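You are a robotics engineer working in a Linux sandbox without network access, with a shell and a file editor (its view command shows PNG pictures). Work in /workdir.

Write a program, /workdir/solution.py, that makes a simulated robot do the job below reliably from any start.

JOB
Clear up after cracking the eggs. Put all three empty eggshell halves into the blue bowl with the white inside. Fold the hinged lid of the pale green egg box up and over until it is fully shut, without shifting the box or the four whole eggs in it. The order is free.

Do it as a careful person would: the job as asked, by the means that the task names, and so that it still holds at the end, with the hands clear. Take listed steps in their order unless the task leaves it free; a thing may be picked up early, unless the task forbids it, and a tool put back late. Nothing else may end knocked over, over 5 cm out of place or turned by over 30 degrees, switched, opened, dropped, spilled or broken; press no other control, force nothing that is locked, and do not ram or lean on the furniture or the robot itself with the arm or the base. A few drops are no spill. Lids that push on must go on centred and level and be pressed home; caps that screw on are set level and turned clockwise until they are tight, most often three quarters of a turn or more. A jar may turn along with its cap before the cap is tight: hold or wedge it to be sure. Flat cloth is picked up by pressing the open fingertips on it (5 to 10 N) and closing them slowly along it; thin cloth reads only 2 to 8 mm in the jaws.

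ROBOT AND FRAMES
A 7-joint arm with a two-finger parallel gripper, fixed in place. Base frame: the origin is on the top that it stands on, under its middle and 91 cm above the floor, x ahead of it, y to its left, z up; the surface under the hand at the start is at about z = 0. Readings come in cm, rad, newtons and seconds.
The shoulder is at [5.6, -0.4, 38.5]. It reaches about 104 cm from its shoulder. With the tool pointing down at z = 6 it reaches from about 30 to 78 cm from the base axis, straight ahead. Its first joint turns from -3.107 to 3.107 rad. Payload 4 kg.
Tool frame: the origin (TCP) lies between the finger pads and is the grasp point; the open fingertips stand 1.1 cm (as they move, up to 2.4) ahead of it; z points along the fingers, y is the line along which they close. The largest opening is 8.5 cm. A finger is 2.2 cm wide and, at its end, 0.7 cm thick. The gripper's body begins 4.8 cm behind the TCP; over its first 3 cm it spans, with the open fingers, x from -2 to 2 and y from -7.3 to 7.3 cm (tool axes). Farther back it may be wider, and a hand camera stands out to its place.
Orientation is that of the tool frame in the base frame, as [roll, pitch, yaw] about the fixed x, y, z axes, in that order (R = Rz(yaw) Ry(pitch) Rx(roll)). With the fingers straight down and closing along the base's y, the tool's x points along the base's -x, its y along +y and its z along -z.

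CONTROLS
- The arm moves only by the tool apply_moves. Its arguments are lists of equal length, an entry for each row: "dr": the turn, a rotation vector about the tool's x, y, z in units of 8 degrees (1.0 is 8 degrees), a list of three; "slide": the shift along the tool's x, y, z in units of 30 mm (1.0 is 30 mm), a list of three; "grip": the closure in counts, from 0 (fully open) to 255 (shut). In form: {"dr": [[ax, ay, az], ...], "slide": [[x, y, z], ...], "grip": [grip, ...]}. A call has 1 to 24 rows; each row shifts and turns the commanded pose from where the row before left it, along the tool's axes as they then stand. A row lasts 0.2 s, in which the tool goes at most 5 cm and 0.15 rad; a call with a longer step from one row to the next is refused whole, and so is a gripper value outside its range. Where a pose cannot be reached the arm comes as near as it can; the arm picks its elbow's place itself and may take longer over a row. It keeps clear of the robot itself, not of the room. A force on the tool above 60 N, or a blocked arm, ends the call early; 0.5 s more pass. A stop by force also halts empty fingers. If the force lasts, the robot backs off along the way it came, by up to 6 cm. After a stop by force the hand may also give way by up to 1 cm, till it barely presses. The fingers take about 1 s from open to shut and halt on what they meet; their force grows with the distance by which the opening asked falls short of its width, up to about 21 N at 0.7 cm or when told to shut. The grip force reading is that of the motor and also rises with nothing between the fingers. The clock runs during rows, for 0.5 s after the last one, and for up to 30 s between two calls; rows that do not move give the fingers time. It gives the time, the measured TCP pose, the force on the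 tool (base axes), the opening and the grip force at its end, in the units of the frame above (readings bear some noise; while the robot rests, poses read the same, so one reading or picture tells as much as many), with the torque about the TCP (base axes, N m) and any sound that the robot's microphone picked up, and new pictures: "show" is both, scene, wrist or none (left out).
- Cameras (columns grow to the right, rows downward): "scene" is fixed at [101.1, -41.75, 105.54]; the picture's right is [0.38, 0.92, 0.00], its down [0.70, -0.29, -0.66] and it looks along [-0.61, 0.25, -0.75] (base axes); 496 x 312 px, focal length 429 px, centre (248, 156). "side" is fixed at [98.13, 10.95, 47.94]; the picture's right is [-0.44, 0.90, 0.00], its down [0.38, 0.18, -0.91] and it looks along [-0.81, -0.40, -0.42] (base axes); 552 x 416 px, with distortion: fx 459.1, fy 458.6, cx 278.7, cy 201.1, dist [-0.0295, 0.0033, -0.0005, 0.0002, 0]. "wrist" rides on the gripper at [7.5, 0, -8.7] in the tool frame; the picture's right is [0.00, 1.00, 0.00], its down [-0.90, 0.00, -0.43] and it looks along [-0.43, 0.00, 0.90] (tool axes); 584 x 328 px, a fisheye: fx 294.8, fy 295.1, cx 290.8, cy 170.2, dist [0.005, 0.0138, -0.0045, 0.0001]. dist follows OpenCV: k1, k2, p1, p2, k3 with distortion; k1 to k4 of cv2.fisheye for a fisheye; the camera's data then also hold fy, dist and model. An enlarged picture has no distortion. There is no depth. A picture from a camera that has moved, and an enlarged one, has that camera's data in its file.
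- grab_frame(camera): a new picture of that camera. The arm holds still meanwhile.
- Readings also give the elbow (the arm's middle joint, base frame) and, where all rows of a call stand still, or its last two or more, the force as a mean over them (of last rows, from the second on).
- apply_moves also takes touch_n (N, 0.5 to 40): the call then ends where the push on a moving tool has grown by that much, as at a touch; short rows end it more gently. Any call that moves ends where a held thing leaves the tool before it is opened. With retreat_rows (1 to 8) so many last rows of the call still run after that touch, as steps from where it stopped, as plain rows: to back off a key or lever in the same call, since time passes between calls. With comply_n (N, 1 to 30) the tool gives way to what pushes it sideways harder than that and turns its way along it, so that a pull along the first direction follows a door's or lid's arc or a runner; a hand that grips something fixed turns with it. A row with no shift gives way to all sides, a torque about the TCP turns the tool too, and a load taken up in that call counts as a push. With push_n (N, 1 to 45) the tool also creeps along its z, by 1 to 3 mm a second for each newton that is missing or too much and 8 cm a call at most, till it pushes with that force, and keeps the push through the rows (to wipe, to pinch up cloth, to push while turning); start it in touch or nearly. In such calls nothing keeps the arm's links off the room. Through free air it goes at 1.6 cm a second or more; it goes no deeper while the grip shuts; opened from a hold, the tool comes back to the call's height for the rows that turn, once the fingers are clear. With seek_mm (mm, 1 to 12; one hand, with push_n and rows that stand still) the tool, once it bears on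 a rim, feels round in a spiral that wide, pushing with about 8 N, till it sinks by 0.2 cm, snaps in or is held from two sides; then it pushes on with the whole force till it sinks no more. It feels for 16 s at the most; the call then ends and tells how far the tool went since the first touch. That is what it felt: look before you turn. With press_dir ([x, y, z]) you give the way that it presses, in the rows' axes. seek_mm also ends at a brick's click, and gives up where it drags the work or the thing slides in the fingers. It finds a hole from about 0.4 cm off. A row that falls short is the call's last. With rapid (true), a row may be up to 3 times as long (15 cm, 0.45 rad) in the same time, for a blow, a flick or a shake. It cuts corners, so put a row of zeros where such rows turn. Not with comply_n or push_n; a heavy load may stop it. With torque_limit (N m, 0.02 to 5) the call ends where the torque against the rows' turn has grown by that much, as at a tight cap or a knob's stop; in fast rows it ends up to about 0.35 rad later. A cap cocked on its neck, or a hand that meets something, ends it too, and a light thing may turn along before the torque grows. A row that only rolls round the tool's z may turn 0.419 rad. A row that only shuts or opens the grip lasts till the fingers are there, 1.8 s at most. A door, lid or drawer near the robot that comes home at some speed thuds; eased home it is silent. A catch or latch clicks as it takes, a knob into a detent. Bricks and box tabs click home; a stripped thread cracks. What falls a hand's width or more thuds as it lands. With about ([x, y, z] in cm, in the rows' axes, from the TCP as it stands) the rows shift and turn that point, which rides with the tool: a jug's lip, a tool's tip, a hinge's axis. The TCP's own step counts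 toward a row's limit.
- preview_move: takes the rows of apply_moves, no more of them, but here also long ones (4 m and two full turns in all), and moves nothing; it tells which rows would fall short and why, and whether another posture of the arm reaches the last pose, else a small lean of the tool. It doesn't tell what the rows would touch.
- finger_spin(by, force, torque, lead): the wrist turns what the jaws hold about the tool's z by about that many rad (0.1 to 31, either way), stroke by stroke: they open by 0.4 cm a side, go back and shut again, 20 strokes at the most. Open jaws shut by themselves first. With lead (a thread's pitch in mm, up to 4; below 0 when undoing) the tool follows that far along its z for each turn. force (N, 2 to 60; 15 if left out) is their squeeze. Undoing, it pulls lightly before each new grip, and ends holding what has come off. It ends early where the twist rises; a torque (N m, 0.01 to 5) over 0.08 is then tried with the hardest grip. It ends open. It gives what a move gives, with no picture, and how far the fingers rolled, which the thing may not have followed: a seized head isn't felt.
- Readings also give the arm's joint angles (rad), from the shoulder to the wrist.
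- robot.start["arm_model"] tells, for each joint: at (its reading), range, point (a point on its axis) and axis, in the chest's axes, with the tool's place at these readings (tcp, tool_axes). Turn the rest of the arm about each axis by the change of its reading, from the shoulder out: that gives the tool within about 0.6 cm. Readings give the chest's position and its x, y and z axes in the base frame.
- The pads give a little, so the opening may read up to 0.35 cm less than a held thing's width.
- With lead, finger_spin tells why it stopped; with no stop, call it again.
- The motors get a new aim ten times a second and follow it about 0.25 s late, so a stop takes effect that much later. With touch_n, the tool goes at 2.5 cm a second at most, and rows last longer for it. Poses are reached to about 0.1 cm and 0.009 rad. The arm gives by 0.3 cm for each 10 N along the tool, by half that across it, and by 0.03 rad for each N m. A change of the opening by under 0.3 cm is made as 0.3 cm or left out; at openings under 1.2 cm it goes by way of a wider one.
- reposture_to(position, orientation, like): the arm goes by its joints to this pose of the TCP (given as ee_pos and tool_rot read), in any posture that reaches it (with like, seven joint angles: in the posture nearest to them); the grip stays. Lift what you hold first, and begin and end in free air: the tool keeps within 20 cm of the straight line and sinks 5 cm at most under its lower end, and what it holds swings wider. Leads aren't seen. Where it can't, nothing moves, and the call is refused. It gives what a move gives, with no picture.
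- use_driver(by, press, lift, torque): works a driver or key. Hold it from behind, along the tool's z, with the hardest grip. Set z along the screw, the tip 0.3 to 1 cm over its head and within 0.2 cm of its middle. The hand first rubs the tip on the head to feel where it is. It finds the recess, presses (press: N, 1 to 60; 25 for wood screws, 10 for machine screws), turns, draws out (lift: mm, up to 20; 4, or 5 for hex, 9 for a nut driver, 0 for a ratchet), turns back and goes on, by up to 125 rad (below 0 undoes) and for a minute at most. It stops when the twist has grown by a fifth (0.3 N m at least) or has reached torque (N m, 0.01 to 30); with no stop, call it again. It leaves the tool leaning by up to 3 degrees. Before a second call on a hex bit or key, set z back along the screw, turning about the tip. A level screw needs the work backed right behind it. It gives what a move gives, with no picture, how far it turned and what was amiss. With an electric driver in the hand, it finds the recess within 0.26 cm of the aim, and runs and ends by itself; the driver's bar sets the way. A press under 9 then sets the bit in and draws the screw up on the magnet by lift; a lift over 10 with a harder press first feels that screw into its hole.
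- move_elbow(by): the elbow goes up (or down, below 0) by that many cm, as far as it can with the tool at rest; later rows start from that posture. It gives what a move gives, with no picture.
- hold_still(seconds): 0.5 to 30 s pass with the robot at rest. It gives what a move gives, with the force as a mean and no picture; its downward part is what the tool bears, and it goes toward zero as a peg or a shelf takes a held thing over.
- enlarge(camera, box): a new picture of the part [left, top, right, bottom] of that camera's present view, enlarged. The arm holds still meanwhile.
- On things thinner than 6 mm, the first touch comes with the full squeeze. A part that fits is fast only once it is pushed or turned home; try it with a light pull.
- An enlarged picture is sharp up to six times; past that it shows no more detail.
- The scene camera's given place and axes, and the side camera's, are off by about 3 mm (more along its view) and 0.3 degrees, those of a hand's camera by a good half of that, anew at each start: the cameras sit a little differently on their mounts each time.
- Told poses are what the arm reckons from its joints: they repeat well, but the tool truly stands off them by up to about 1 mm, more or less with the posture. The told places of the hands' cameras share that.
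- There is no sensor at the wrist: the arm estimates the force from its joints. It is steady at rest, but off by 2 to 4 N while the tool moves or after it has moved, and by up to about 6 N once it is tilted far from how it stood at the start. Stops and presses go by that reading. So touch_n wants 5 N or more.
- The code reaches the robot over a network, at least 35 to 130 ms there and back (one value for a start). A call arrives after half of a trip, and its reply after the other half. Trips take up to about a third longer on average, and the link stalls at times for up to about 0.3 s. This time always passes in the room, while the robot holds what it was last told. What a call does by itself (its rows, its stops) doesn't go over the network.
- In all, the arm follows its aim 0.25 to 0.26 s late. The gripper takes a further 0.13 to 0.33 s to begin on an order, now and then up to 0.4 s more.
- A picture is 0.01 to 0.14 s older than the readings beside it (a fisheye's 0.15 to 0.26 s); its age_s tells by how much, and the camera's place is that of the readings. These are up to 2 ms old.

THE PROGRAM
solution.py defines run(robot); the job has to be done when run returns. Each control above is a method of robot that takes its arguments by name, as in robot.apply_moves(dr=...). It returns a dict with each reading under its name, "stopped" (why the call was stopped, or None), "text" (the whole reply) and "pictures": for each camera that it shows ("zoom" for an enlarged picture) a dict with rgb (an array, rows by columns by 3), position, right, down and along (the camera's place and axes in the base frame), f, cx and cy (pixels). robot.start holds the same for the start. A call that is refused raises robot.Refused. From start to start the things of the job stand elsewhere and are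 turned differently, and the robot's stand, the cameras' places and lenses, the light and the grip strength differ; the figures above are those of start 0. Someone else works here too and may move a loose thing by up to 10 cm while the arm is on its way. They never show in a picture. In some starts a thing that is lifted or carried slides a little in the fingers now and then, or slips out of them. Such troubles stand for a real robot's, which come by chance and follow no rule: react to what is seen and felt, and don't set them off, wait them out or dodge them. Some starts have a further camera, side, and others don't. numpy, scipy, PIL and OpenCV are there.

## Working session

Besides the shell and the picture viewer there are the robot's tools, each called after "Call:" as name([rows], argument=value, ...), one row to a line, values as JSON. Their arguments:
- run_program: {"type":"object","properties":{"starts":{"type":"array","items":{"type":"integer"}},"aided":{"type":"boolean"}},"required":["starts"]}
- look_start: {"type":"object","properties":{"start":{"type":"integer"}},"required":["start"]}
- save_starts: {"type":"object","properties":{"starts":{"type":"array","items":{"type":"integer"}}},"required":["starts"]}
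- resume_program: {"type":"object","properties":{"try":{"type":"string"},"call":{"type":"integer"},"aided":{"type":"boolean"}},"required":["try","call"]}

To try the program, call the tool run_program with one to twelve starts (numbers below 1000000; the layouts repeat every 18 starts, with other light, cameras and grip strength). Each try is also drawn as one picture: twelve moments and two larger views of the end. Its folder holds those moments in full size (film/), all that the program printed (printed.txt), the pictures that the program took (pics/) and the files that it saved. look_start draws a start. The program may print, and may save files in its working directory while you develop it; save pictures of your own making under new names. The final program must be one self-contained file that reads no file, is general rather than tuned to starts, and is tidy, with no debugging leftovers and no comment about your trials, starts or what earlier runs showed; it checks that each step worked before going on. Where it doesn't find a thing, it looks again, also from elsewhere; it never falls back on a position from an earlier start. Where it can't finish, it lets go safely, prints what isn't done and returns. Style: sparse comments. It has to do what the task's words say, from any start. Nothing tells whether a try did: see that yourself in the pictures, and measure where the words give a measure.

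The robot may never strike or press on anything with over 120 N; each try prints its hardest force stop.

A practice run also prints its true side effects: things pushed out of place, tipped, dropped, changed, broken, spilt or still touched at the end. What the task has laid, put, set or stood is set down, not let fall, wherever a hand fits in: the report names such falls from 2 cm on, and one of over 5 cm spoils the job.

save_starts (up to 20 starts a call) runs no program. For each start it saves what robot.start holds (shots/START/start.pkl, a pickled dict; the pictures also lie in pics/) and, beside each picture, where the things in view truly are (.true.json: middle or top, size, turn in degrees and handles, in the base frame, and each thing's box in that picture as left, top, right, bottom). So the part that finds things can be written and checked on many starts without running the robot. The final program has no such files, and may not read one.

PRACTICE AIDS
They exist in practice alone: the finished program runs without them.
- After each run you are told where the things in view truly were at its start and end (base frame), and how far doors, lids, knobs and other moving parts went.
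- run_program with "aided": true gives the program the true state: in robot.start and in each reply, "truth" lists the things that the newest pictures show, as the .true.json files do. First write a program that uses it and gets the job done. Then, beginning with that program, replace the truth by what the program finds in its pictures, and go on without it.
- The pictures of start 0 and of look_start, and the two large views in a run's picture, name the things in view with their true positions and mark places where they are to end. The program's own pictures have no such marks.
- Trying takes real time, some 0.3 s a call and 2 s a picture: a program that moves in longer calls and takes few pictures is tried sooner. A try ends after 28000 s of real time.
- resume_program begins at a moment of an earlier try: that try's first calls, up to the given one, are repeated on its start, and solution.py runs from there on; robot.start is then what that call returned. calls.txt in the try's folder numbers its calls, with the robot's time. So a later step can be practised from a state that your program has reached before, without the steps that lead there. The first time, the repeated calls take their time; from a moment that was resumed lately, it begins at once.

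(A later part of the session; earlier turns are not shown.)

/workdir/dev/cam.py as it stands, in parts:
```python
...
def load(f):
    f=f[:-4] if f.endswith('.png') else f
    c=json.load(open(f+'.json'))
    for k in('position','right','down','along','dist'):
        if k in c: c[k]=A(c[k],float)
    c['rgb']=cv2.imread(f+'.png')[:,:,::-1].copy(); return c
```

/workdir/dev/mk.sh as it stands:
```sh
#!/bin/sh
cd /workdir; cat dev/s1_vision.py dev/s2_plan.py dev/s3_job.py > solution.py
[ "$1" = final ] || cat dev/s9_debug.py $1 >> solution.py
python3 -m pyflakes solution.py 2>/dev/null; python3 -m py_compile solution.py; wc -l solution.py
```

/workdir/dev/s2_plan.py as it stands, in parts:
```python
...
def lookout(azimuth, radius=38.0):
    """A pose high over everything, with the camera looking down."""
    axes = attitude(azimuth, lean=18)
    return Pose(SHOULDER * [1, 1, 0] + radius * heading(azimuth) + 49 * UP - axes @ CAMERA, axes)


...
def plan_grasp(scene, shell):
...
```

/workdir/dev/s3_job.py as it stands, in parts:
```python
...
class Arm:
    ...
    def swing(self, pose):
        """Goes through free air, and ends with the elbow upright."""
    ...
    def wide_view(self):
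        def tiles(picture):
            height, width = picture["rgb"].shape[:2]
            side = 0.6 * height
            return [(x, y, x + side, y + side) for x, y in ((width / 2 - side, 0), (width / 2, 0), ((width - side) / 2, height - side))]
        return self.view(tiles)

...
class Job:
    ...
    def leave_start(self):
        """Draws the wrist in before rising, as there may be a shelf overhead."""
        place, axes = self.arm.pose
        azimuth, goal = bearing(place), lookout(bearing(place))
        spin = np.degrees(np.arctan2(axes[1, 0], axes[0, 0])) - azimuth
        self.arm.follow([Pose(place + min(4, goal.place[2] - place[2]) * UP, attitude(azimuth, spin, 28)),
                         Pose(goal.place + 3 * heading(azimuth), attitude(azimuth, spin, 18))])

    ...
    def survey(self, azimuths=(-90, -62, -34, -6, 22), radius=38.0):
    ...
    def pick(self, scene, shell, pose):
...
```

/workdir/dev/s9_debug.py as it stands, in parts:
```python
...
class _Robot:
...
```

View /workdir/runs/011_start3/film.png

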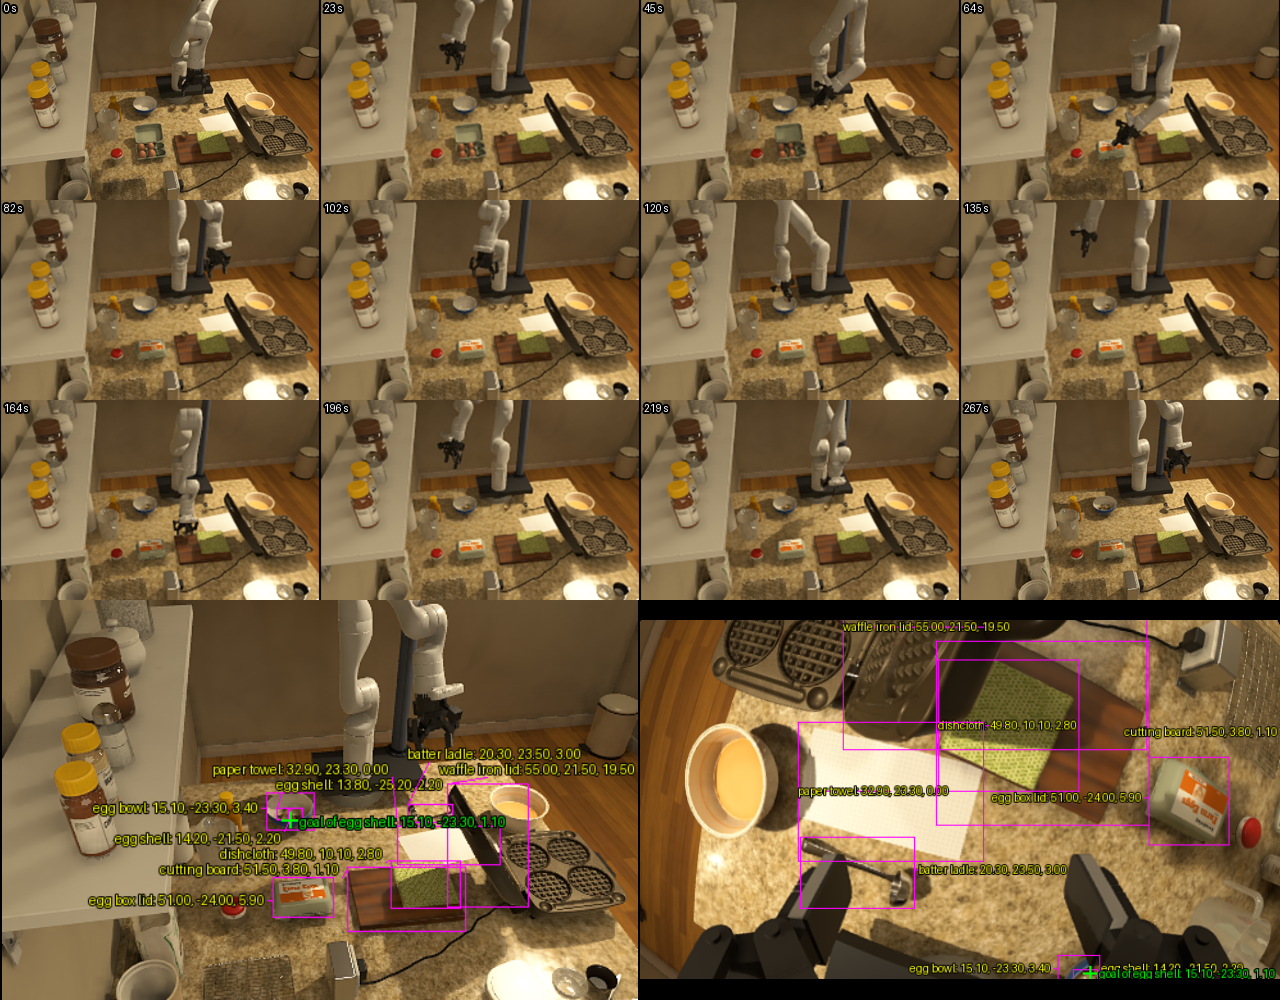

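```bash
cd /workdir; tail -5 runs/011_start3/calls.txt | cut -c1-200; tail -3 runs/011_start16/calls.txt | cut -c1-200; grep -n "open\|grip" runs/011_start3/calls.txt | head -3 | cut -c1-200
for s in 0 9 15; do echo == $s;  grep '^  T ' runs/011_start$s/log.txt | tail -5 | python3 -c "
import sys,json
for l in sys.stdin:
    print([(t['name'],t['centre'],t.get('tilt')) for t in json.loads(l[4:]) if t['name'] in('egg shell','egg bowl')])" | sort -u; done; sed -n '/^17[0-9] /,/^18[0-9] /p' runs/011_start3/log.txt | cut -c1-250 | head -30
```

```text
203 267.1 s reposture_to
204 267.1 s grab_frame
205 267.2 s enlarge
206 267.3 s enlarge
207 267.4 s enlarge
239 325.2 s enlarge
240 325.2 s enlarge
241 325.3 s enlarge
== 0
[('egg shell', [21.2, -20.8, 2.3], 0), ('egg bowl', [21.1, -23.4, 3.4], 0), ('egg shell', [19.1, -24.2, 2.2], 3), ('egg shell', [23.3, -24.6, 2.2], 0)]
== 9
[('egg shell', [11.7, -21.7, 2.3], 0), ('egg bowl', [13.1, -23.6, 3.4], 0), ('egg shell', [15.1, -23.5, 2.1], 0), ('egg shell', [12.0, -25.5, 2.2], 2)]
== 15
[('egg shell', [17.8, -29.6, 2.3], 1), ('egg bowl', [17.0, -32.0, 3.4], 0), ('egg shell', [15.1, -32.3, 2.2], 3), ('egg shell', [18.8, -33.5, 2.2], 2)]
170 apply 6  t 229.0 [22.04, 3.39, 21.02] F [0.0, -1.3, -1.5] w 4.0 19.3 q [ 0.12  0.38  0.02  2.31 -0.08  0.88 -0.03] |  
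    ~ egg shell [21.3  3.4 19.1] 0
  = plan_set_down P[ 13.5  -25.02   3.8 ]z[ 0. -0. -1.]
171 repos 0  t 236.3 [13.52, -24.99, 21.02] F [2.3, 2.7, 0.3] w 4.0 19.6 q [-1.29  0.25 -0.01  2.37  0.01  0.52  2.16] |  
    ~ egg shell [ 13.6 -24.9  18.9] 25
172 PIC
  T [{"name": "egg shell", "centre": [14.2, -21.5, 2.2], "tilt": 0, "yaw": -126.0, "foot_top_z": [0.8, 3.7]}, {"name": "egg bowl", "centre": [15.1, -23.3, 3.4], "tilt": 0, "yaw": -137.0, "foot_top_z": [0.0, 6.8]}, {"name": "egg shell", "centre": [13.
  = find_bowl [ 15.15 -23.26   6.7 ]
174 apply 4  t 238.0 [13.67, -25.07, 10.77] F [1.9, 0.6, 1.2] w 4.0 19.9 q [-1.29  0.61 -0.01  2.46  0.03  0.07  2.15] |  
    ~ egg shell [ 13.8 -24.9   8.7] 25
175 apply 20 6 t 241.3 [13.7, -25.16, 5.99] F [1.0, 1.4, 1.4] w 4.0 20.1 q [-1.28  0.79  0.    2.46  0.04 -0.11  2.13] | stopped in row 14: the force on the tool changed by as much as was asked; the commanded pose now lies on the row's line, as far a
    ~ egg shell [ 13.8 -25.    3.9] 25
176 apply 1  t 242.1 [13.72, -25.08, 6.6] F [1.0, 2.5, -1.2] w 4.0 20.0 q [-1.28  0.76  0.    2.47  0.04 -0.09  2.13] |  
    ~ egg shell [ 13.9 -25.    4.5] 25
177 apply 10 6 t 244.2 [13.76, -25.07, 4.29] F [0.9, 1.2, 1.5] w 4.0 20.7 q [-1.28  0.85  0.01  2.46  0.06 -0.17  2.12] | stopped in row 8: the force on the tool changed by as much as was asked; the commanded pose now lies on the row's line, as far a
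    ~ egg shell [ 13.9 -24.9   2.2] 27
178 apply 1  t 245.0 [13.73, -25.06, 4.63] F [0.9, 1.0, -0.1] w 4.0 20.2 q [-1.28  0.84  0.01  2.46  0.06 -0.15  2.12] |  
    ~ egg shell [ 13.9 -24.9   2.6] 27
179 apply 1  t 246.2 [13.73, -25.04, 4.63] F [0.1, 0.5, 1.0] w 4.84 0.0 q [-1.27  0.84  0.01  2.47  0.05 -0.17  2.12] |  
    ~ egg shell [ 13.8 -25.2   2.2] 32
180 apply 5  t 247.8 [13.72, -25.08, 21.01] F [-0.5, 0.8, 0.6] w 4.87 0.0 q [-1.36  0.25 -0.09  2.37  0.05  0.51  2.12] |  
```

```bash
cd /workdir
cat > dev/e7.py <<'EOF'


def run(robot):
    arm = Arm(robot)
    arm.swing(lookout(-66, 30))
    arm.wide_view()
EOF
dev/mk.sh dev/e7.py
```

```text
751 solution.py
```

Call:
resume_program(try="011_start3", call=207)

```text
start 3: the program ran to its end; ended at 271 s after 6 calls; force stops 0; side effects: egg shell was pushed out of place; picture: runs/012_start3/film.png
truly, at the start (base frame, cm): egg shell middle [43.8, -4.4, 3.7], turned -118.0 degrees; egg bowl middle [15.1, -23.3, 3.4], turned -137.0 degrees; egg shell middle [17.6, 3.5, 1.3], turned 4.0 degrees; egg shell middle [16.1, -5.3, 1.4], turned -83.0 degrees; egg box lid middle [39.8, -24.0, 4.1], turned to 150.0 degrees (shut 0.0, open 150.0); waffle iron lid middle [55.0, 21.5, 19.5], turned to 122.0 degrees (shut 0.0, open 122.0); cutting board middle [51.5, 3.8, 1.1], turned 178.0 degrees; dishcloth middle [49.8, 10.1, 2.8], its own corners [[57.8, 17.1, 2.5], [42.8, 17.8, 2.5], [42.4, 17.2, 3.1], [57.5, 16.9, 3.1]], 53% lying open; egg middle [48.5, -24.0, 3.1], turned -95.0 degrees; egg middle [53.5, -24.0, 3.2], turned -155.0 degrees; egg box middle [51.0, -24.0, 1.7], turned 90.0 degrees; waffle iron plug middle [76.5, -14.7, 6.2], turned 180.0 degrees; egg middle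 [48.5, -29.1, 3.2], turned 144.0 degrees; waffle iron cord middle [69.3, 7.4, 0.5]; egg middle [53.4, -29.1, 3.1], turned 85.0 degrees
truly, at the end (base frame, cm): egg shell middle [14.2, -21.5, 2.2], turned -126.0 degrees; egg bowl middle [15.1, -23.3, 3.4], turned -137.0 degrees; egg shell middle [13.8, -25.2, 2.2], turned 53.0 degrees; egg box lid middle [51.0, -24.0, 5.9], turned to -0.0 degrees (shut 0.0, open 150.0); cane syrup bottle flip lid middle [20.4, -42.0, 17.1], turned to -0.0 degrees (shut 0.0, open 150.0); egg shell middle [17.6, -24.0, 2.3], turned 45.0 degrees; cane syrup bottle middle [20.5, -42.0, 8.3], turned -100.0 degrees; measuring jug middle [34.0, -45.0, 7.3], turned 20.0 degrees
truly, parts that move: egg box lid turns from 0 (shut) to 150 (open) degrees: 150 at the start, -0 to 150 on the way, -0 at the end; waffle iron lid turns from 0 (shut) to 122 (open) degrees: 122 at the start, 122 to 122 on the way, 122 at the end; cane syrup bottle flip lid turns from 0 (shut) to 150 (open) degrees: -0 at the start, -0 to -0 on the way, -0 at the end; dial turns from 0 (shut) to 355 (open) degrees: 0 at the start, 0 to 0 on the way, 0 at the end
```

```bash
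cd /workdir; cat > dev/e7.py <<'EOF'


def run(robot):
    robot.hold_still(seconds=1)
EOF
dev/mk.sh dev/e7.py; grep -E '^(8[4-9]|9[0-1]|13[0-6]) ' runs/011_start3/log.txt | cut -c1-110
```

```text
749 solution.py
84 apply 1  t 127.5 [14.26, -21.05, 4.67] F [0.7, 0.4, 0.7] w 4.0 20.4 q [-1.2   0.85 -0.01  2.51 -0.06 -0.15 
85 apply 1  t 128.6 [14.26, -21.06, 4.67] F [0.7, 0.4, 0.8] w 4.84 0.1 q [-1.2   0.85 -0.01  2.51 -0.06 -0.15 
86 apply 5  t 130.4 [14.48, -21.66, 21.0] F [1.5, 2.1, 0.7] w 4.84 0.0 q [-1.13  0.24  0.08  2.4  -0.03  0.57 
87 repos 0  t 132.0 [18.21, -31.26, 38.44] F [0.7, 2.5, 2.2] w 4.87 0.1 q [-1.21 -0.12 -0.    2.09 -0.01  0.85
88 apply 1  t 133.4 [18.2, -31.27, 38.42] F [0.6, 2.7, 1.6] w 8.51 0.1 q [-1.21 -0.12 -0.    2.09 -0.01  0.85 
89 repos 0  t 135.0 [5.93, -33.57, 38.41] F [1.3, 1.1, 1.2] w 8.51 0.1 q [-1.51 -0.12  0.06  2.1   0.01  0.85 
90 PIC
130 apply 7 6 t 183.3 [17.24, -24.46, 4.75] F [1.2, 2.7, 0.7] w 3.92 19.3 q [-1.15  0.83 -0.01  2.44 -0.07 -0.
131 apply 1  t 184.1 [17.25, -24.39, 5.03] F [0.1, 1.6, 0.5] w 3.92 19.8 q [-1.15  0.82 -0.01  2.45 -0.07 -0.1
132 apply 1  t 185.1 [17.25, -24.37, 5.05] F [0.2, 0.9, 0.4] w 4.79 0.1 q [-1.15  0.82 -0.01  2.45 -0.07 -0.13
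133 apply 5  t 186.8 [17.25, -24.3, 21.03] F [1.4, 2.8, -1.1] w 4.79 0.1 q [-1.07  0.26  0.08  2.35 -0.04  0.5
134 repos 0  t 194.4 [20.07, -30.46, 38.4] F [2.0, 1.3, 3.2] w 4.79 0.0 q [-1.12 -0.12  0.02  2.1  -0.    0.85
135 apply 1  t 195.8 [20.08, -30.45, 38.37] F [2.5, 1.1, 2.8] w 8.51 0.2 q [-1.12 -0.12  0.02  2.1  -0.    0.8
136 repos 0  t 197.6 [5.98, -33.62, 38.39] F [3.0, 1.6, 3.1] w 8.51 0.1 q [-1.51 -0.12  0.06  2.09  0.01  0.85
```

Call:
resume_program(try="011_start3", call=135)

```text
start 3: the program ran to its end; ended at 197 s after 1 calls; force stops 0; side effects: egg shell was pushed out of place; picture: runs/013_start3/film.png
truly, at the start (base frame, cm): egg shell middle [43.8, -4.4, 3.7], turned -118.0 degrees; egg bowl middle [15.1, -23.3, 3.4], turned -137.0 degrees; egg shell middle [17.6, 3.5, 1.3], turned 4.0 degrees; egg shell middle [16.1, -5.3, 1.4], turned -83.0 degrees; egg box lid middle [39.8, -24.0, 4.1], turned to 150.0 degrees (shut 0.0, open 150.0); waffle iron lid middle [55.0, 21.5, 19.5], turned to 122.0 degrees (shut 0.0, open 122.0); cutting board middle [51.5, 3.8, 1.1], turned 178.0 degrees; dishcloth middle [49.8, 10.1, 2.8], its own corners [[57.8, 17.1, 2.5], [42.8, 17.8, 2.5], [42.4, 17.2, 3.1], [57.5, 16.9, 3.1]], 53% lying open; egg middle [48.5, -24.0, 3.1], turned -95.0 degrees; egg middle [53.5, -24.0, 3.2], turned -155.0 degrees; egg box middle [51.0, -24.0, 1.7], turned 90.0 degrees; waffle iron plug middle [76.5, -14.7, 6.2], turned 180.0 degrees; egg middle [48.5, -29.1, 3.2], turned 144.0 degrees; waffle iron cord middle [69.3, 7.4, 0.5]; egg middle [53.4, -29.1, 3.1], turned 85.0 degrees
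truly, at the end (base frame, cm): egg shell middle [14.2, -21.5, 2.2], turned -126.0 degrees; egg bowl middle [15.1, -23.3, 3.4], turned -137.0 degrees; egg shell middle [17.6, 3.5, 1.3], turned 4.0 degrees; egg box lid middle [51.0, -24.0, 5.9], turned to -0.0 degrees (shut 0.0, open 150.0); cane syrup bottle flip lid middle [20.4, -42.0, 17.1], turned to -0.0 degrees (shut 0.0, open 150.0); cane syrup bottle middle [20.5, -42.0, 8.3], turned -100.0 degrees; egg shell middle [17.3, -24.3, 2.3], turned 45.0 degrees; measuring jug middle [34.0, -45.0, 7.3], turned 20.0 degrees; kitchen roll middle [24.0, -59.0, 11.5], turned 180.0 degrees
truly, parts that move: egg box lid turns from 0 (shut) to 150 (open) degrees: 150 at the start, -0 to 150 on the way, -0 at the end; waffle iron lid turns from 0 (shut) to 122 (open) degrees: 122 at the start, 122 to 122 on the way, 122 at the end; cane syrup bottle flip lid turns from 0 (shut) to 150 (open) degrees: -0 at the start, -0 to -0 on the way, -0 at the end; dial turns from 0 (shut) to 355 (open) degrees: 0 at the start, 0 to 0 on the way, 0 at the end
```

Call:
resume_program(try="011_start3", call=88)

```text
start 3: the program ran to its end; ended at 135 s after 1 calls; force stops 0; side effects: none; picture: runs/014_start3/film.png
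truly, at the start (base frame, cm): egg shell middle [43.8, -4.4, 3.7], turned -118.0 degrees; egg bowl middle [15.1, -23.3, 3.4], turned -137.0 degrees; egg shell middle [17.6, 3.5, 1.3], turned 4.0 degrees; egg shell middle [16.1, -5.3, 1.4], turned -83.0 degrees; egg box lid middle [39.8, -24.0, 4.1], turned to 150.0 degrees (shut 0.0, open 150.0); waffle iron lid middle [55.0, 21.5, 19.5], turned to 122.0 degrees (shut 0.0, open 122.0); cutting board middle [51.5, 3.8, 1.1], turned 178.0 degrees; dishcloth middle [49.8, 10.1, 2.8], its own corners [[57.8, 17.1, 2.5], [42.8, 17.8, 2.5], [42.4, 17.2, 3.1], [57.5, 16.9, 3.1]], 53% lying open; egg middle [48.5, -24.0, 3.1], turned -95.0 degrees; egg middle [53.5, -24.0, 3.2], turned -155.0 degrees; egg box middle [51.0, -24.0, 1.7], turned 90.0 degrees; waffle iron plug middle [76.5, -14.7, 6.2], turned 180.0 degrees; egg middle [48.5, -29.1, 3.2], turned 144.0 degrees; waffle iron cord middle [69.3, 7.4, 0.5]; egg middle [53.4, -29.1, 3.1], turned 85.0 degrees
truly, at the end (base frame, cm): egg shell middle [14.2, -21.5, 2.2], turned -126.0 degrees; egg bowl middle [15.1, -23.3, 3.4], turned -137.0 degrees; egg shell middle [17.6, 3.5, 1.3], turned 4.0 degrees; egg box lid middle [51.0, -24.0, 5.9], turned to -0.0 degrees (shut 0.0, open 150.0); cane syrup bottle flip lid middle [20.4, -42.0, 17.1], turned to -0.0 degrees (shut 0.0, open 150.0); cane syrup bottle middle [20.5, -42.0, 8.3], turned -100.0 degrees; measuring jug middle [34.0, -45.0, 7.3], turned 20.0 degrees; kitchen roll middle [24.0, -59.0, 11.5], turned 180.0 degrees
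truly, parts that move: egg box lid turns from 0 (shut) to 150 (open) degrees: 150 at the start, -0 to 150 on the way, -0 at the end; waffle iron lid turns from 0 (shut) to 122 (open) degrees: 122 at the start, 122 to 122 on the way, 122 at the end; cane syrup bottle flip lid turns from 0 (shut) to 150 (open) degrees: -0 at the start, -0 to -0 on the way, -0 at the end; dial turns from 0 (shut) to 355 (open) degrees: 0 at the start, 0 to 0 on the way, 0 at the end
```

```bash
cd /workdir; for s in 0 9 15 3 16; do echo == $s; grep -E '= plan_grasp|= plan_set|= plan_lid' runs/011_start$s/log.txt | cut -c1-90; done
```

```text
== 0
  = plan_lid None
  = plan_grasp P[53.42 -3.09  5.99]z[-0. -0. -1.]
  = plan_set_down P[ 20.77 -21.01   3.8 ]z[-0. -0. -1.]
  = plan_lid None
  = plan_grasp P[ 17.57 -12.5    3.37]z[-0.21  0.23 -0.95]
  = plan_set_down P[ 18.87 -24.62   3.8 ]z[ 0. -0. -1.]
  = plan_lid None
  = plan_grasp P[ 34.49 -11.63   3.55]z[-0. -0. -1.]
  = plan_set_down P[ 23.06 -24.46   3.8 ]z[ 0.  0. -1.]
  = plan_lid 1
== 9
  = plan_lid None
  = plan_grasp P[49.02 -7.6   5.49]z[-0. -0. -1.]
  = plan_set_down P[ 11.9  -21.68   3.8 ]z[-0.02  0.07 -1.  ]
  = plan_lid None
  = plan_grasp P[ 29.78 -17.26   3.01]z[-0. -0. -1.]
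  = plan_set_down P[ 15.51 -23.49   3.8 ]z[-0.  0. -1.]
  = plan_lid 1
  = plan_grasp P[ 26.35 -24.6    3.3 ]z[ 0. -0. -1.]
  = plan_set_down P[ 11.98 -25.62   3.8 ]z[ 0. -0. -1.]
== 15
  = plan_lid None
  = plan_grasp P[48.48 -9.    5.61]z[-0. -0. -1.]
  = plan_set_down P[ 17.43 -29.97   3.8 ]z[-0.  0. -1.]
  = plan_lid None
  = plan_grasp P[ 14.01 -11.41   2.93]z[-0.34  0.25 -0.9 ]
  = plan_set_down P[ 14.58 -32.42   3.8 ]z[ 0. -0. -1.]
  = plan_lid None
  = plan_grasp P[ 30.36 -18.6    3.4 ]z[-0. -0. -1.]
  = plan_set_down P[ 18.72 -33.82   3.8 ]z[ 0.  0. -1.]
  = plan_lid 1
== 3
  = plan_lid 1
  = plan_grasp P[16.42 -5.35  3.41]z[-0.36  0.19 -0.91]
  = plan_set_down P[ 14.12 -21.1    3.8 ]z[-0.03  0.07 -1.  ]
  = plan_grasp P[43.81 -4.27  6.05]z[-0. -0. -1.]
  = plan_set_down P[ 17.09 -24.17   3.8 ]z[ 0.  0. -1.]
  = plan_grasp P[17.92  3.53  3.21]z[-0.43  0.01 -0.9 ]
  = plan_set_down P[ 13.5  -25.02   3.8 ]z[ 0. -0. -1.]
== 16
  = plan_lid 1
  = plan_grasp P[51.24 -7.6   5.74]z[-0. -0. -1.]
  = plan_set_down P[ 27.29 -21.98   3.8 ]z[-0.  0. -1.]
  = plan_lid 1
  = plan_grasp P[24.32 -2.86  3.44]z[-0.31  0.05 -0.95]
  = plan_set_down P[ 25.06 -25.41   3.8 ]z[ 0. -0. -1.]
  = plan_grasp P[ 36.81 -10.75   3.36]z[-0. -0. -1.]
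  = plan_set_down P[ 29.4  -25.04   3.8 ]z[ 0.  0. -1.]
```

```bash
cd /workdir; grep -v '^  T ' runs/011_start3/log.txt | sed -e 's/ q \[[^]]*\]//' | sed -n '/^6[6-9] /,/^78 /p;/^11[3-9] /,/^124 /p' | cut -c1-170
```

```text
67 repos 0  t 102.4 [35.86, -15.3, 38.38] F [1.0, 0.2, 1.1] w 8.51 0.1 |  
68 apply 1  t 103.8 [35.86, -15.31, 38.38] F [1.0, 0.2, 1.1] w 6.24 0.1 |  
69 repos 0  t 105.8 [19.61, -7.04, 20.97] F [1.0, 0.6, -1.6] w 6.24 0.0 |  
70 apply 3  t 107.1 [19.71, -6.93, 11.62] F [-0.7, -0.5, 0.1] w 6.24 0.0 |  
71 PIC
  = find_shells [R[16.34 -5.18  3.09]0.70]
73 apply 1  t 108.1 [19.03, -6.56, 9.32] F [2.0, 0.1, -0.1] w 6.24 0.0 |  
74 apply 17 6 t 112.1 [16.7, -5.39, 3.49] F [2.3, 1.4, -0.2] w 6.24 0.1 |  
75 apply 1  t 114.2 [16.7, -5.39, 3.5] F [2.2, 1.6, 0.0] w 4.0 20.3 |  
76 apply 6  t 116.0 [19.95, -7.14, 21.04] F [0.3, 0.3, -0.1] w 4.0 19.9 |  
    ~ egg shell [19.4 -6.9 19. ] 2
  = plan_set_down P[ 14.12 -21.1    3.8 ]z[-0.03  0.07 -1.  ]
77 repos 0  t 118.8 [14.32, -21.65, 21.02] F [2.5, 2.9, 0.2] w 4.0 19.9 |  
    ~ egg shell [ 14.3 -21.8  18.9] 20
78 PIC
114 repos 0  t 154.4 [39.33, -3.86, 38.39] F [2.7, 1.0, 1.3] w 8.51 0.1 |  
115 apply 1  t 155.6 [39.32, -3.75, 38.39] F [1.1, 0.9, 1.5] w 6.24 0.0 |  
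116 repos 0  t 157.9 [43.84, -4.27, 20.96] F [1.2, 1.3, 1.1] w 6.24 0.2 |  
117 apply 2  t 158.9 [43.79, -4.27, 15.06] F [0.1, 1.3, 0.7] w 6.24 0.1 |  
118 PIC
  = find_shells [R[43.93 -4.23  5.65]0.80]
120 apply 1  t 159.9 [43.97, -4.29, 12.53] F [0.4, 0.4, 1.6] w 6.24 0.2 |  
121 apply 17 6 t 163.8 [43.98, -4.27, 6.11] F [3.1, 1.3, 2.7] w 6.24 0.1 |  
122 apply 1  t 166.0 [43.99, -4.27, 6.1] F [3.0, 1.6, 2.9] w 3.92 20.3 |  
123 apply 5  t 167.8 [43.99, -4.22, 21.02] F [0.9, 1.9, 0.9] w 3.92 19.7 |  
    ~ egg shell [43.8 -4.3 18.7] 0
  = plan_set_down P[ 17.09 -24.17   3.8 ]z[ 0.  0. -1.]
124 repos 0  t 175.7 [17.07, -24.12, 21.02] F [2.8, 2.2, 0.6] w 3.92 19.7 |  
```

Call:
resume_program(try="011_start3", call=123)

```text
start 3: the program ran to its end; ended at 169 s after 1 calls; force stops 0; side effects: egg shell was pushed out of place; egg shell is still touched; picture: runs/015_start3/film.png
truly, at the start (base frame, cm): egg shell middle [43.8, -4.4, 3.7], turned -118.0 degrees; egg bowl middle [15.1, -23.3, 3.4], turned -137.0 degrees; egg shell middle [17.6, 3.5, 1.3], turned 4.0 degrees; egg shell middle [16.1, -5.3, 1.4], turned -83.0 degrees; egg box lid middle [39.8, -24.0, 4.1], turned to 150.0 degrees (shut 0.0, open 150.0); waffle iron lid middle [55.0, 21.5, 19.5], turned to 122.0 degrees (shut 0.0, open 122.0); cutting board middle [51.5, 3.8, 1.1], turned 178.0 degrees; dishcloth middle [49.8, 10.1, 2.8], its own corners [[57.8, 17.1, 2.5], [42.8, 17.8, 2.5], [42.4, 17.2, 3.1], [57.5, 16.9, 3.1]], 53% lying open; egg middle [48.5, -24.0, 3.1], turned -95.0 degrees; egg middle [53.5, -24.0, 3.2], turned -155.0 degrees; egg box middle [51.0, -24.0, 1.7], turned 90.0 degrees; waffle iron plug middle [76.5, -14.7, 6.2], turned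 180.0 degrees; egg middle [48.5, -29.1, 3.2], turned 144.0 degrees; waffle iron cord middle [69.3, 7.4, 0.5]; egg middle [53.4, -29.1, 3.1], turned 85.0 degrees
truly, at the end (base frame, cm): egg shell middle [14.2, -21.5, 2.2], turned -126.0 degrees; egg bowl middle [15.1, -23.3, 3.4], turned -137.0 degrees; egg shell middle [17.6, 3.5, 1.3], turned 4.0 degrees; egg box lid middle [51.0, -24.0, 5.9], turned to -0.0 degrees (shut 0.0, open 150.0); egg shell middle [43.7, -4.3, 18.7], turned -118.0 degrees; cutting board middle [51.5, 3.8, 1.1], turned 178.0 degrees; dishcloth middle [49.8, 10.1, 2.8], its own corners [[57.8, 17.1, 2.5], [42.8, 17.8, 2.5], [42.4, 17.2, 3.1], [57.5, 16.9, 3.1]], 53% lying open; waffle iron lid middle [55.0, 21.5, 19.5], turned to 122.0 degrees (shut 0.0, open 122.0); egg box middle [51.0, -24.0, 1.7], turned 90.0 degrees; waffle iron cord middle [69.3, 7.4, 0.5]; paper towel middle [32.9, 23.3, 0.0], its own corners [[38.5, 38.2, 0.0], [23.7, 36.2, 0.0], [27.3, 8.5, 0.0], [42.2, 10.5, 0.0]], 100% lying open; waffle iron plug middle [76.5, -14.7, 6.2], turned 180.0 degrees; batter ladle middle [20.3, 23.5, 3.0], turned -90.0 degrees; dial middle [52.0, -42.0, 4.8], turned to 0.0 degrees (shut 0.0, open 355.0); kitchen timer middle [52.0, -42.0, 1.7], turned -150.0 degrees; cane syrup bottle flip lid middle [20.4, -42.0, 17.1], turned to -0.0 degrees (shut 0.0, open 150.0)
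truly, parts that move: egg box lid turns from 0 (shut) to 150 (open) degrees: 150 at the start, -0 to 150 on the way, -0 at the end; waffle iron lid turns from 0 (shut) to 122 (open) degrees: 122 at the start, 122 to 122 on the way, 122 at the end; cane syrup bottle flip lid turns from 0 (shut) to 150 (open) degrees: -0 at the start, -0 to -0 on the way, -0 at the end; dial turns from 0 (shut) to 355 (open) degrees: 0 at the start, 0 to 0 on the way, 0 at the end
```

Call:
resume_program(try="011_start3", call=76)

```text
start 3: the program ran to its end; ended at 118 s after 1 calls; force stops 0; side effects: egg shell is still touched; picture: runs/016_start3/film.png
truly, at the start (base frame, cm): egg shell middle [43.8, -4.4, 3.7], turned -118.0 degrees; egg bowl middle [15.1, -23.3, 3.4], turned -137.0 degrees; egg shell middle [17.6, 3.5, 1.3], turned 4.0 degrees; egg shell middle [16.1, -5.3, 1.4], turned -83.0 degrees; egg box lid middle [39.8, -24.0, 4.1], turned to 150.0 degrees (shut 0.0, open 150.0); waffle iron lid middle [55.0, 21.5, 19.5], turned to 122.0 degrees (shut 0.0, open 122.0); cutting board middle [51.5, 3.8, 1.1], turned 178.0 degrees; dishcloth middle [49.8, 10.1, 2.8], its own corners [[57.8, 17.1, 2.5], [42.8, 17.8, 2.5], [42.4, 17.2, 3.1], [57.5, 16.9, 3.1]], 53% lying open; egg middle [48.5, -24.0, 3.1], turned -95.0 degrees; egg middle [53.5, -24.0, 3.2], turned -155.0 degrees; egg box middle [51.0, -24.0, 1.7], turned 90.0 degrees; waffle iron plug middle [76.5, -14.7, 6.2], turned 180.0 degrees; egg middle [48.5, -29.1, 3.2], turned 144.0 degrees; waffle iron cord middle [69.3, 7.4, 0.5]; egg middle [53.4, -29.1, 3.1], turned 85.0 degrees
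truly, at the end (base frame, cm): egg shell middle [43.8, -4.4, 3.7], turned -118.0 degrees; egg bowl middle [15.1, -23.3, 3.4], turned -137.0 degrees; egg shell middle [17.6, 3.5, 1.3], turned 4.0 degrees; egg shell middle [19.3, -6.9, 19.0], turned -83.0 degrees; egg box lid middle [51.0, -24.0, 5.9], turned to -0.0 degrees (shut 0.0, open 150.0); batter ladle middle [20.3, 23.5, 3.0], turned -90.0 degrees; cane syrup bottle flip lid middle [20.4, -42.0, 17.1], turned to -0.0 degrees (shut 0.0, open 150.0); cane syrup bottle middle [20.5, -42.0, 8.3], turned -100.0 degrees; egg middle [48.5, -24.0, 3.1], turned -96.0 degrees; cutting board middle [51.5, 3.8, 1.1], turned 178.0 degrees; dishcloth middle [49.8, 10.1, 2.8], its own corners [[57.8, 17.1, 2.5], [42.8, 17.8, 2.5], [42.4, 17.2, 3.1], [57.5, 16.9, 3.1]], 53% lying open; paper towel middle [32.9, 23.3, 0.0], its own corners [[38.5, 38.2, 0.0], [23.7, 36.2, 0.0], [27.3, 8.5, 0.0], [42.2, 10.5, 0.0]], 100% lying open; egg middle [48.5, -29.1, 3.2], turned 144.0 degrees; egg box middle [51.0, -24.0, 1.7], turned 90.0 degrees; egg middle [53.5, -24.0, 3.2], turned -155.0 degrees; measuring jug middle [34.0, -45.0, 7.3], turned 20.0 degrees
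truly, parts that move: egg box lid turns from 0 (shut) to 150 (open) degrees: 150 at the start, -0 to 150 on the way, -0 at the end; waffle iron lid turns from 0 (shut) to 122 (open) degrees: 122 at the start, 122 to 122 on the way, 122 at the end; cane syrup bottle flip lid turns from 0 (shut) to 150 (open) degrees: -0 at the start, -0 to -0 on the way, -0 at the end; dial turns from 0 (shut) to 355 (open) degrees: 0 at the start, 0 to 0 on the way, 0 at the end
```

```bash
cd /workdir; ls shots/3 shots/3/pics; python3 - <<'EOF'
import json,glob
for s in (3,16,0,9,15):
    f=sorted(glob.glob(f'shots/{s}/pics/*scene*.true.json'))[0]
    d=json.load(open(f))
    if s==3: print(type(d), d.keys() if isinstance(d,dict) else len(d))
    L=d if isinstance(d,list) else d.get('things',d)
    print(s)
    for t in L:
        if 'shell' in t['name']: print('  ',json.dumps(t)[:400])
EOF
for s in 0 9 15 16 7; do echo == $s; grep -v '^  T ' runs/011_start$s/log.txt | sed -e 's/ q \[[^]]*\]//' | grep -A12 '= plan_grasp' | grep -E 'apply 1  t.* w [34]\.[0-9]+ (1|2)[0-9]\.' | cut -c1-120; done
```

```text
shots/3:
pics
start.pkl

shots/3/pics:
000_scene.json
000_scene.png
000_scene.true.json
000_side.json
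000_side.png
000_side.true.json
000_wrist.json
000_wrist.png
000_wrist.true.json
<class 'dict'> dict_keys(['time_s', 'things'])
3
   {"name": "egg shell", "centre": [43.8, -4.4, 3.7], "size": [4.0, 4.0, 3.1], "yaw": -118.0, "tilt": 0, "foot_top_z": [2.2, 5.3], "box": [281, 205, 292, 216]}
   {"name": "egg shell", "centre": [17.6, 3.5, 1.3], "size": [4.0, 4.0, 2.7], "yaw": 4.0, "tilt": 0, "foot_top_z": [0.0, 2.7], "box": [285, 163, 295, 172]}
   {"name": "egg shell", "centre": [16.1, -5.3, 1.4], "size": [4.0, 4.0, 2.9], "yaw": -83.0, "tilt": 0, "foot_top_z": [0.0, 2.9], "box": [264, 162, 274, 172]}
16
   {"name": "egg shell", "centre": [51.3, -7.7, 3.7], "size": [4.0, 4.0, 3.1], "yaw": -83.0, "tilt": 0, "foot_top_z": [2.2, 5.3], "box": [231, 256, 252, 278]}
   {"name": "egg shell", "centre": [36.9, -10.9, 1.3], "size": [4.0, 4.0, 2.7], "yaw": 22.0, "tilt": 0, "foot_top_z": [0.0, 2.7], "box": [262, 212, 280, 229]}
   {"name": "egg shell", "centre": [23.9, -2.9, 1.4], "size": [4.0, 4.0, 2.9], "yaw": 150.0, "tilt": 0, "foot_top_z": [0.0, 2.9], "box": [322, 195, 339, 212]}
0
   {"name": "egg shell", "centre": [53.5, -2.9, 3.7], "size": [4.0, 4.0, 3.1], "yaw": 89.0, "tilt": 0, "foot_top_z": [2.2, 5.3], "box": [309, 229, 324, 245]}
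   {"name": "egg shell", "centre": [17.5, -12.2, 1.3], "size": [4.0, 4.0, 2.7], "yaw": 98.0, "tilt": 0, "foot_top_z": [0.0, 2.7], "box": [229, 152, 242, 165]}
   {"name": "egg shell", "centre": [34.7, -11.6, 1.4], "size": [4.0, 4.0, 2.9], "yaw": -18.0, "tilt": 0, "foot_top_z": [0.0, 2.9], "box": [252, 192, 266, 205]}
9
   {"name": "egg shell", "centre": [48.9, -7.7, 3.7], "size": [4.0, 4.0, 3.1], "yaw": -43.0, "tilt": 0, "foot_top_z": [2.2, 5.3], "box": [241, 256, 260, 277]}
   {"name": "egg shell", "centre": [29.7, -17.4, 1.3], "size": [4.0, 4.0, 2.7], "yaw": -82.0, "tilt": 0, "foot_top_z": [0.0, 2.7], "box": [240, 191, 255, 205]}
   {"name": "egg shell", "centre": [26.4, -24.6, 1.4], "size": [4.0, 4.0, 2.9], "yaw": -2.0, "tilt": 0, "foot_top_z": [0.0, 2.9], "box": [223, 174, 237, 188]}
15
   {"name": "egg shell", "centre": [48.3, -8.8, 3.7], "size": [4.0, 4.0, 3.1], "yaw": 93.0, "tilt": 0, "foot_top_z": [2.2, 5.3], "box": [275, 103, 289, 117]}
   {"name": "egg shell", "centre": [13.7, -10.9, 1.3], "size": [4.0, 4.0, 2.7], "yaw": 109.0, "tilt": 0, "foot_top_z": [0.0, 2.7], "box": [192, 188, 206, 203]}
   {"name": "egg shell", "centre": [30.2, -18.4, 1.4], "size": [4.0, 4.0, 2.9], "yaw": 138.0, "tilt": 0, "foot_top_z": [0.0, 2.9], "box": [257, 164, 273, 180]}
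== 0
37 apply 1  t 44.6 [53.7, -3.05, 5.92] F [0.6, -0.7, 0.8] w 3.91 20.0 |  
84 apply 1  t 101.0 [17.63, -12.71, 3.33] F [-0.7, 0.2, 3.8] w 3.91 20.6 |  
129 apply 1  t 160.7 [34.63, -11.64, 3.66] F [-0.9, 2.8, 3.1] w 4.01 20.4 |  
== 9
37 apply 1  t 42.3 [48.84, -7.41, 5.47] F [-0.1, 0.1, 0.4] w 3.92 19.1 |  
82 apply 1  t 93.7 [29.74, -17.3, 2.96] F [-1.7, 0.2, 0.1] w 4.0 19.5 |  
165 apply 1  t 214.5 [26.29, -24.49, 3.34] F [-0.4, 1.1, 0.5] w 3.97 19.3 |  
== 15
37 apply 1  t 47.0 [48.29, -8.99, 5.69] F [0.5, 0.5, -0.3] w 3.97 18.1 |  
82 apply 1  t 99.8 [13.94, -11.33, 2.98] F [0.4, -0.6, 0.2] w 3.97 17.9 |  
127 apply 1  t 155.0 [30.39, -18.48, 3.3] F [0.0, 1.2, -0.4] w 3.97 18.2 |  
== 16
75 apply 1  t 106.4 [51.3, -7.6, 5.75] F [0.4, -0.2, -0.3] w 3.93 15.8 |  
158 apply 1  t 229.2 [24.54, -2.95, 3.46] F [1.1, -0.4, -1.3] w 4.0 15.6 |  
205 apply 1  t 285.4 [36.96, -10.82, 3.48] F [-0.7, -0.5, 0.9] w 4.0 15.0 |  
== 7
75 apply 1  t 105.3 [18.0, -25.87, 2.97] F [0.1, 1.9, 0.2] w 3.92 20.8 |  
120 apply 1  t 156.1 [34.03, -45.03, 5.33] F [-1.1, 3.1, 0.5] w 3.92 20.5 |  
169 apply 1  t 216.7 [5.29, -22.66, 2.8] F [-0.8, 3.3, -1.3] w 3.97 20.5 |  
```

```bash
cd /workdir; cat > dev/e7.py <<'EOF'


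def run(robot):
    job = Job(_Robot(robot))
    job.leave_start()
    scene = job.survey()
    shell = max(scene.loose, key=lambda s: s[2])
    job.pick(scene, shell, plan_grasp(scene, shell))
EOF
dev/mk.sh dev/e7.py
```

```text
753 solution.py
```

Call:
run_program(starts=[3,16], aided=true)

```text
start 3: the program ran to its end; ended at 50 s after 38 calls; force stops 0; side effects: egg shell is still touched; picture: runs/017_start3/film.png
truly, at the start (base frame, cm): egg shell middle [43.8, -4.4, 3.7], turned -118.0 degrees; egg bowl middle [15.1, -23.3, 3.4], turned -137.0 degrees; egg shell middle [17.6, 3.5, 1.3], turned 4.0 degrees; egg shell middle [16.1, -5.3, 1.4], turned -83.0 degrees; egg box lid middle [39.8, -24.0, 4.1], turned to 150.0 degrees (shut 0.0, open 150.0); waffle iron lid middle [55.0, 21.5, 19.5], turned to 122.0 degrees (shut 0.0, open 122.0); cutting board middle [51.5, 3.8, 1.1], turned 178.0 degrees; dishcloth middle [49.8, 10.1, 2.8], its own corners [[57.8, 17.1, 2.5], [42.8, 17.8, 2.5], [42.4, 17.2, 3.1], [57.5, 16.9, 3.1]], 53% lying open; egg middle [48.5, -24.0, 3.1], turned -95.0 degrees; egg middle [53.5, -24.0, 3.2], turned -155.0 degrees; egg box middle [51.0, -24.0, 1.7], turned 90.0 degrees; waffle iron plug middle [76.5, -14.7, 6.2], turned 180.0 degrees; egg middle [48.5, -29.1, 3.2], turned 144.0 degrees; waffle iron cord middle [69.3, 7.4, 0.5]; egg middle [53.4, -29.1, 3.1], turned 85.0 degrees
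truly, at the end (base frame, cm): egg shell middle [43.8, -4.3, 18.9], turned -118.0 degrees; egg bowl middle [15.1, -23.3, 3.4], turned -137.0 degrees; egg shell middle [17.6, 3.5, 1.3], turned 4.0 degrees; egg shell middle [16.1, -5.3, 1.4], turned -83.0 degrees; egg box lid middle [39.8, -24.0, 4.1], turned to 150.0 degrees (shut 0.0, open 150.0); cutting board middle [51.5, 3.8, 1.1], turned 178.0 degrees; dishcloth middle [49.8, 10.1, 2.8], its own corners [[57.8, 17.1, 2.5], [42.8, 17.8, 2.5], [42.4, 17.2, 3.1], [57.5, 16.9, 3.1]], 53% lying open; egg middle [48.5, -24.0, 3.1], turned -95.0 degrees; waffle iron lid middle [55.0, 21.5, 19.5], turned to 122.0 degrees (shut 0.0, open 122.0); egg middle [53.5, -24.0, 3.2], turned -155.0 degrees; egg box middle [51.0, -24.0, 1.7], turned 90.0 degrees; egg middle [48.5, -29.1, 3.2], turned 144.0 degrees; egg middle [53.4, -29.1, 3.1], turned 85.0 degrees; waffle iron cord middle [69.3, 7.4, 0.5]; paper towel middle [32.9, 23.3, 0.0], its own corners [[38.5, 38.2, 0.0], [23.7, 36.2, 0.0], [27.3, 8.5, 0.0], [42.2, 10.5, 0.0]], 100% lying open; waffle iron plug middle [76.5, -14.7, 6.2], turned 180.0 degrees
truly, parts that move: egg box lid turns from 0 (shut) to 150 (open) degrees: 150 at the start, 150 to 150 on the way, 150 at the end; waffle iron lid turns from 0 (shut) to 122 (open) degrees: 122 at the start, 122 to 122 on the way, 122 at the end; cane syrup bottle flip lid turns from 0 (shut) to 150 (open) degrees: -0 at the start, -0 to -0 on the way, -0 at the end; dial turns from 0 (shut) to 355 (open) degrees: 0 at the start, 0 to 0 on the way, 0 at the end

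start 16: the program ran to its end; ended at 40 s after 38 calls; force stops 0; side effects: egg shell is still touched; picture: runs/017_start16/film.png
truly, at the start (base frame, cm): egg shell middle [51.3, -7.7, 3.7], turned -83.0 degrees; egg bowl middle [27.2, -24.4, 3.4], turned -111.0 degrees; egg shell middle [36.9, -10.9, 1.3], turned 22.0 degrees; egg shell middle [23.9, -2.9, 1.4], turned 150.0 degrees; egg box lid middle [39.9, -24.0, 4.1], turned to 150.0 degrees (shut 0.0, open 150.0); cane syrup bottle flip lid middle [20.5, -42.0, 17.1], turned to -0.0 degrees (shut 0.0, open 150.0); cane syrup bottle middle [20.5, -42.0, 8.3], turned -100.0 degrees; kitchen roll middle [24.0, -59.0, 11.5], turned 180.0 degrees; measuring jug middle [34.0, -45.0, 7.3], turned 20.0 degrees; lid middle [49.0, -60.0, 9.5], turned -170.0 degrees; dial middle [52.0, -42.0, 4.8], turned to 0.0 degrees (shut 0.0, open 355.0)
truly, at the end (base frame, cm): egg shell middle [51.2, -7.6, 19.2], turned -82.0 degrees; egg bowl middle [27.2, -24.4, 3.4], turned -111.0 degrees; egg shell middle [36.9, -10.9, 1.3], turned 22.0 degrees; egg shell middle [23.9, -2.9, 1.4], turned 150.0 degrees; egg box lid middle [39.9, -24.0, 4.1], turned to 150.0 degrees (shut 0.0, open 150.0); cutting board middle [51.5, 3.8, 1.1], turned 178.0 degrees; egg middle [53.5, -24.0, 3.2], turned -155.0 degrees; egg middle [48.5, -24.0, 3.1], turned -95.0 degrees; dishcloth middle [49.8, 10.1, 2.8], its own corners [[57.8, 17.1, 2.5], [42.8, 17.8, 2.5], [42.4, 17.2, 3.1], [57.5, 16.9, 3.1]], 53% lying open; egg box middle [51.0, -24.0, 1.7], turned 90.0 degrees; egg middle [48.5, -29.1, 3.2], turned 144.0 degrees; egg middle [53.5, -29.0, 3.1], turned 85.0 degrees; waffle iron lid middle [55.0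, 21.5, 19.5], turned to 122.0 degrees (shut 0.0, open 122.0); waffle iron plug middle [76.5, -14.7, 6.2], turned -180.0 degrees; waffle iron cord middle [69.3, 7.5, 0.5]; dial middle [52.0, -42.0, 4.8], turned to 0.0 degrees (shut 0.0, open 355.0)
truly, parts that move: egg box lid turns from 0 (shut) to 150 (open) degrees: 150 at the start, 150 to 150 on the way, 150 at the end; cane syrup bottle flip lid turns from 0 (shut) to 150 (open) degrees: -0 at the start, -0 to -0 on the way, -0 at the end; dial turns from 0 (shut) to 355 (open) degrees: 0 at the start, 0 to 0 on the way, 0 at the end; waffle iron lid turns from 0 (shut) to 122 (open) degrees: 122 at the start, 122 to 122 on the way, 122 at the end
```

```bash
cd /workdir; cat > dev/e7.py <<'EOF'


def run(robot):
    robot.hold_still(seconds=1)
EOF
dev/mk.sh dev/e7.py
```

```text
749 solution.py
```

Call:
resume_program(try="011_start3", call=122)

```text
start 3: the program ran to its end; ended at 168 s after 1 calls; force stops 0; side effects: egg shell is still touched; picture: runs/018_start3/film.png
truly, at the start (base frame, cm): egg shell middle [43.8, -4.4, 3.7], turned -118.0 degrees; egg bowl middle [15.1, -23.3, 3.4], turned -137.0 degrees; egg shell middle [17.6, 3.5, 1.3], turned 4.0 degrees; egg shell middle [16.1, -5.3, 1.4], turned -83.0 degrees; egg box lid middle [39.8, -24.0, 4.1], turned to 150.0 degrees (shut 0.0, open 150.0); waffle iron lid middle [55.0, 21.5, 19.5], turned to 122.0 degrees (shut 0.0, open 122.0); cutting board middle [51.5, 3.8, 1.1], turned 178.0 degrees; dishcloth middle [49.8, 10.1, 2.8], its own corners [[57.8, 17.1, 2.5], [42.8, 17.8, 2.5], [42.4, 17.2, 3.1], [57.5, 16.9, 3.1]], 53% lying open; egg middle [48.5, -24.0, 3.1], turned -95.0 degrees;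 egg middle [53.5, -24.0, 3.2], turned -155.0 degrees; egg box middle [51.0, -24.0, 1.7], turned 90.0 degrees; waffle iron plug middle [76.5, -14.7, 6.2], turned 180.0 degrees; egg middle [48.5, -29.1, 3.2], turned 144.0 degrees; waffle iron cord middle [69.3, 7.4, 0.5]; egg middle [53.4, -29.1, 3.1], turned 85.0 degrees
truly, at the end (base frame, cm): egg shell middle [14.2, -21.5, 2.2], turned -126.0 degrees; egg bowl middle [15.1, -23.3, 3.4], turned -137.0 degrees; egg shell middle [17.6, 3.5, 1.3], turned 4.0 degrees; egg box lid middle [51.0, -24.0, 5.9], turned to -0.0 degrees (shut 0.0, open 150.0); egg shell middle [43.8, -4.4, 3.7], turned -118.0 degrees; cutting board middle [51.5, 3.8, 1.1], turned 178.0 degrees; dishcloth middle [49.8, 10.1, 2.8], its own corners [[57.8, 17.1, 2.5], [42.8, 17.8, 2.5], [42.4, 17.2, 3.1], [57.5, 16.9, 3.1]], 53% lying open; egg box middle [51.0, -24.0, 1.7], turned 90.0 degrees; waffle iron cord middle [69.3, 7.4, 0.5]; paper towel middle [32.9, 23.3, 0.0], its own corners [[38.5, 38.2, 0.0], [23.7, 36.2, 0.0], [27.3, 8.5, 0.0], [42.2, 10.5, 0.0]], 100% lying open; waffle iron lid middle [55.0, 21.5, 19.5], turned to 122.0 degrees (shut 0.0, open 122.0); waffle iron plug middle [76.5, -14.7, 6.2], turned 180.0 degrees; batter ladle middle [20.3, 23.5, 3.0], turned -90.0 degrees; dial middle [52.0, -42.0, 4.8], turned to 0.0 degrees (shut 0.0, open 355.0); kitchen timer middle [52.0, -42.0, 1.7], turned -150.0 degrees; measuring jug middle [34.0, -45.0, 7.3], turned 20.0 degrees
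truly, parts that move: egg box lid turns from 0 (shut) to 150 (open) degrees: 150 at the start, -0 to 150 on the way, -0 at the end; waffle iron lid turns from 0 (shut) to 122 (open) degrees: 122 at the start, 122 to 122 on the way, 122 at the end; cane syrup bottle flip lid turns from 0 (shut) to 150 (open) degrees: -0 at the start, -0 to -0 on the way, -0 at the end; dial turns from 0 (shut) to 355 (open) degrees: 0 at the start, 0 to 0 on the way, 0 at the end
```

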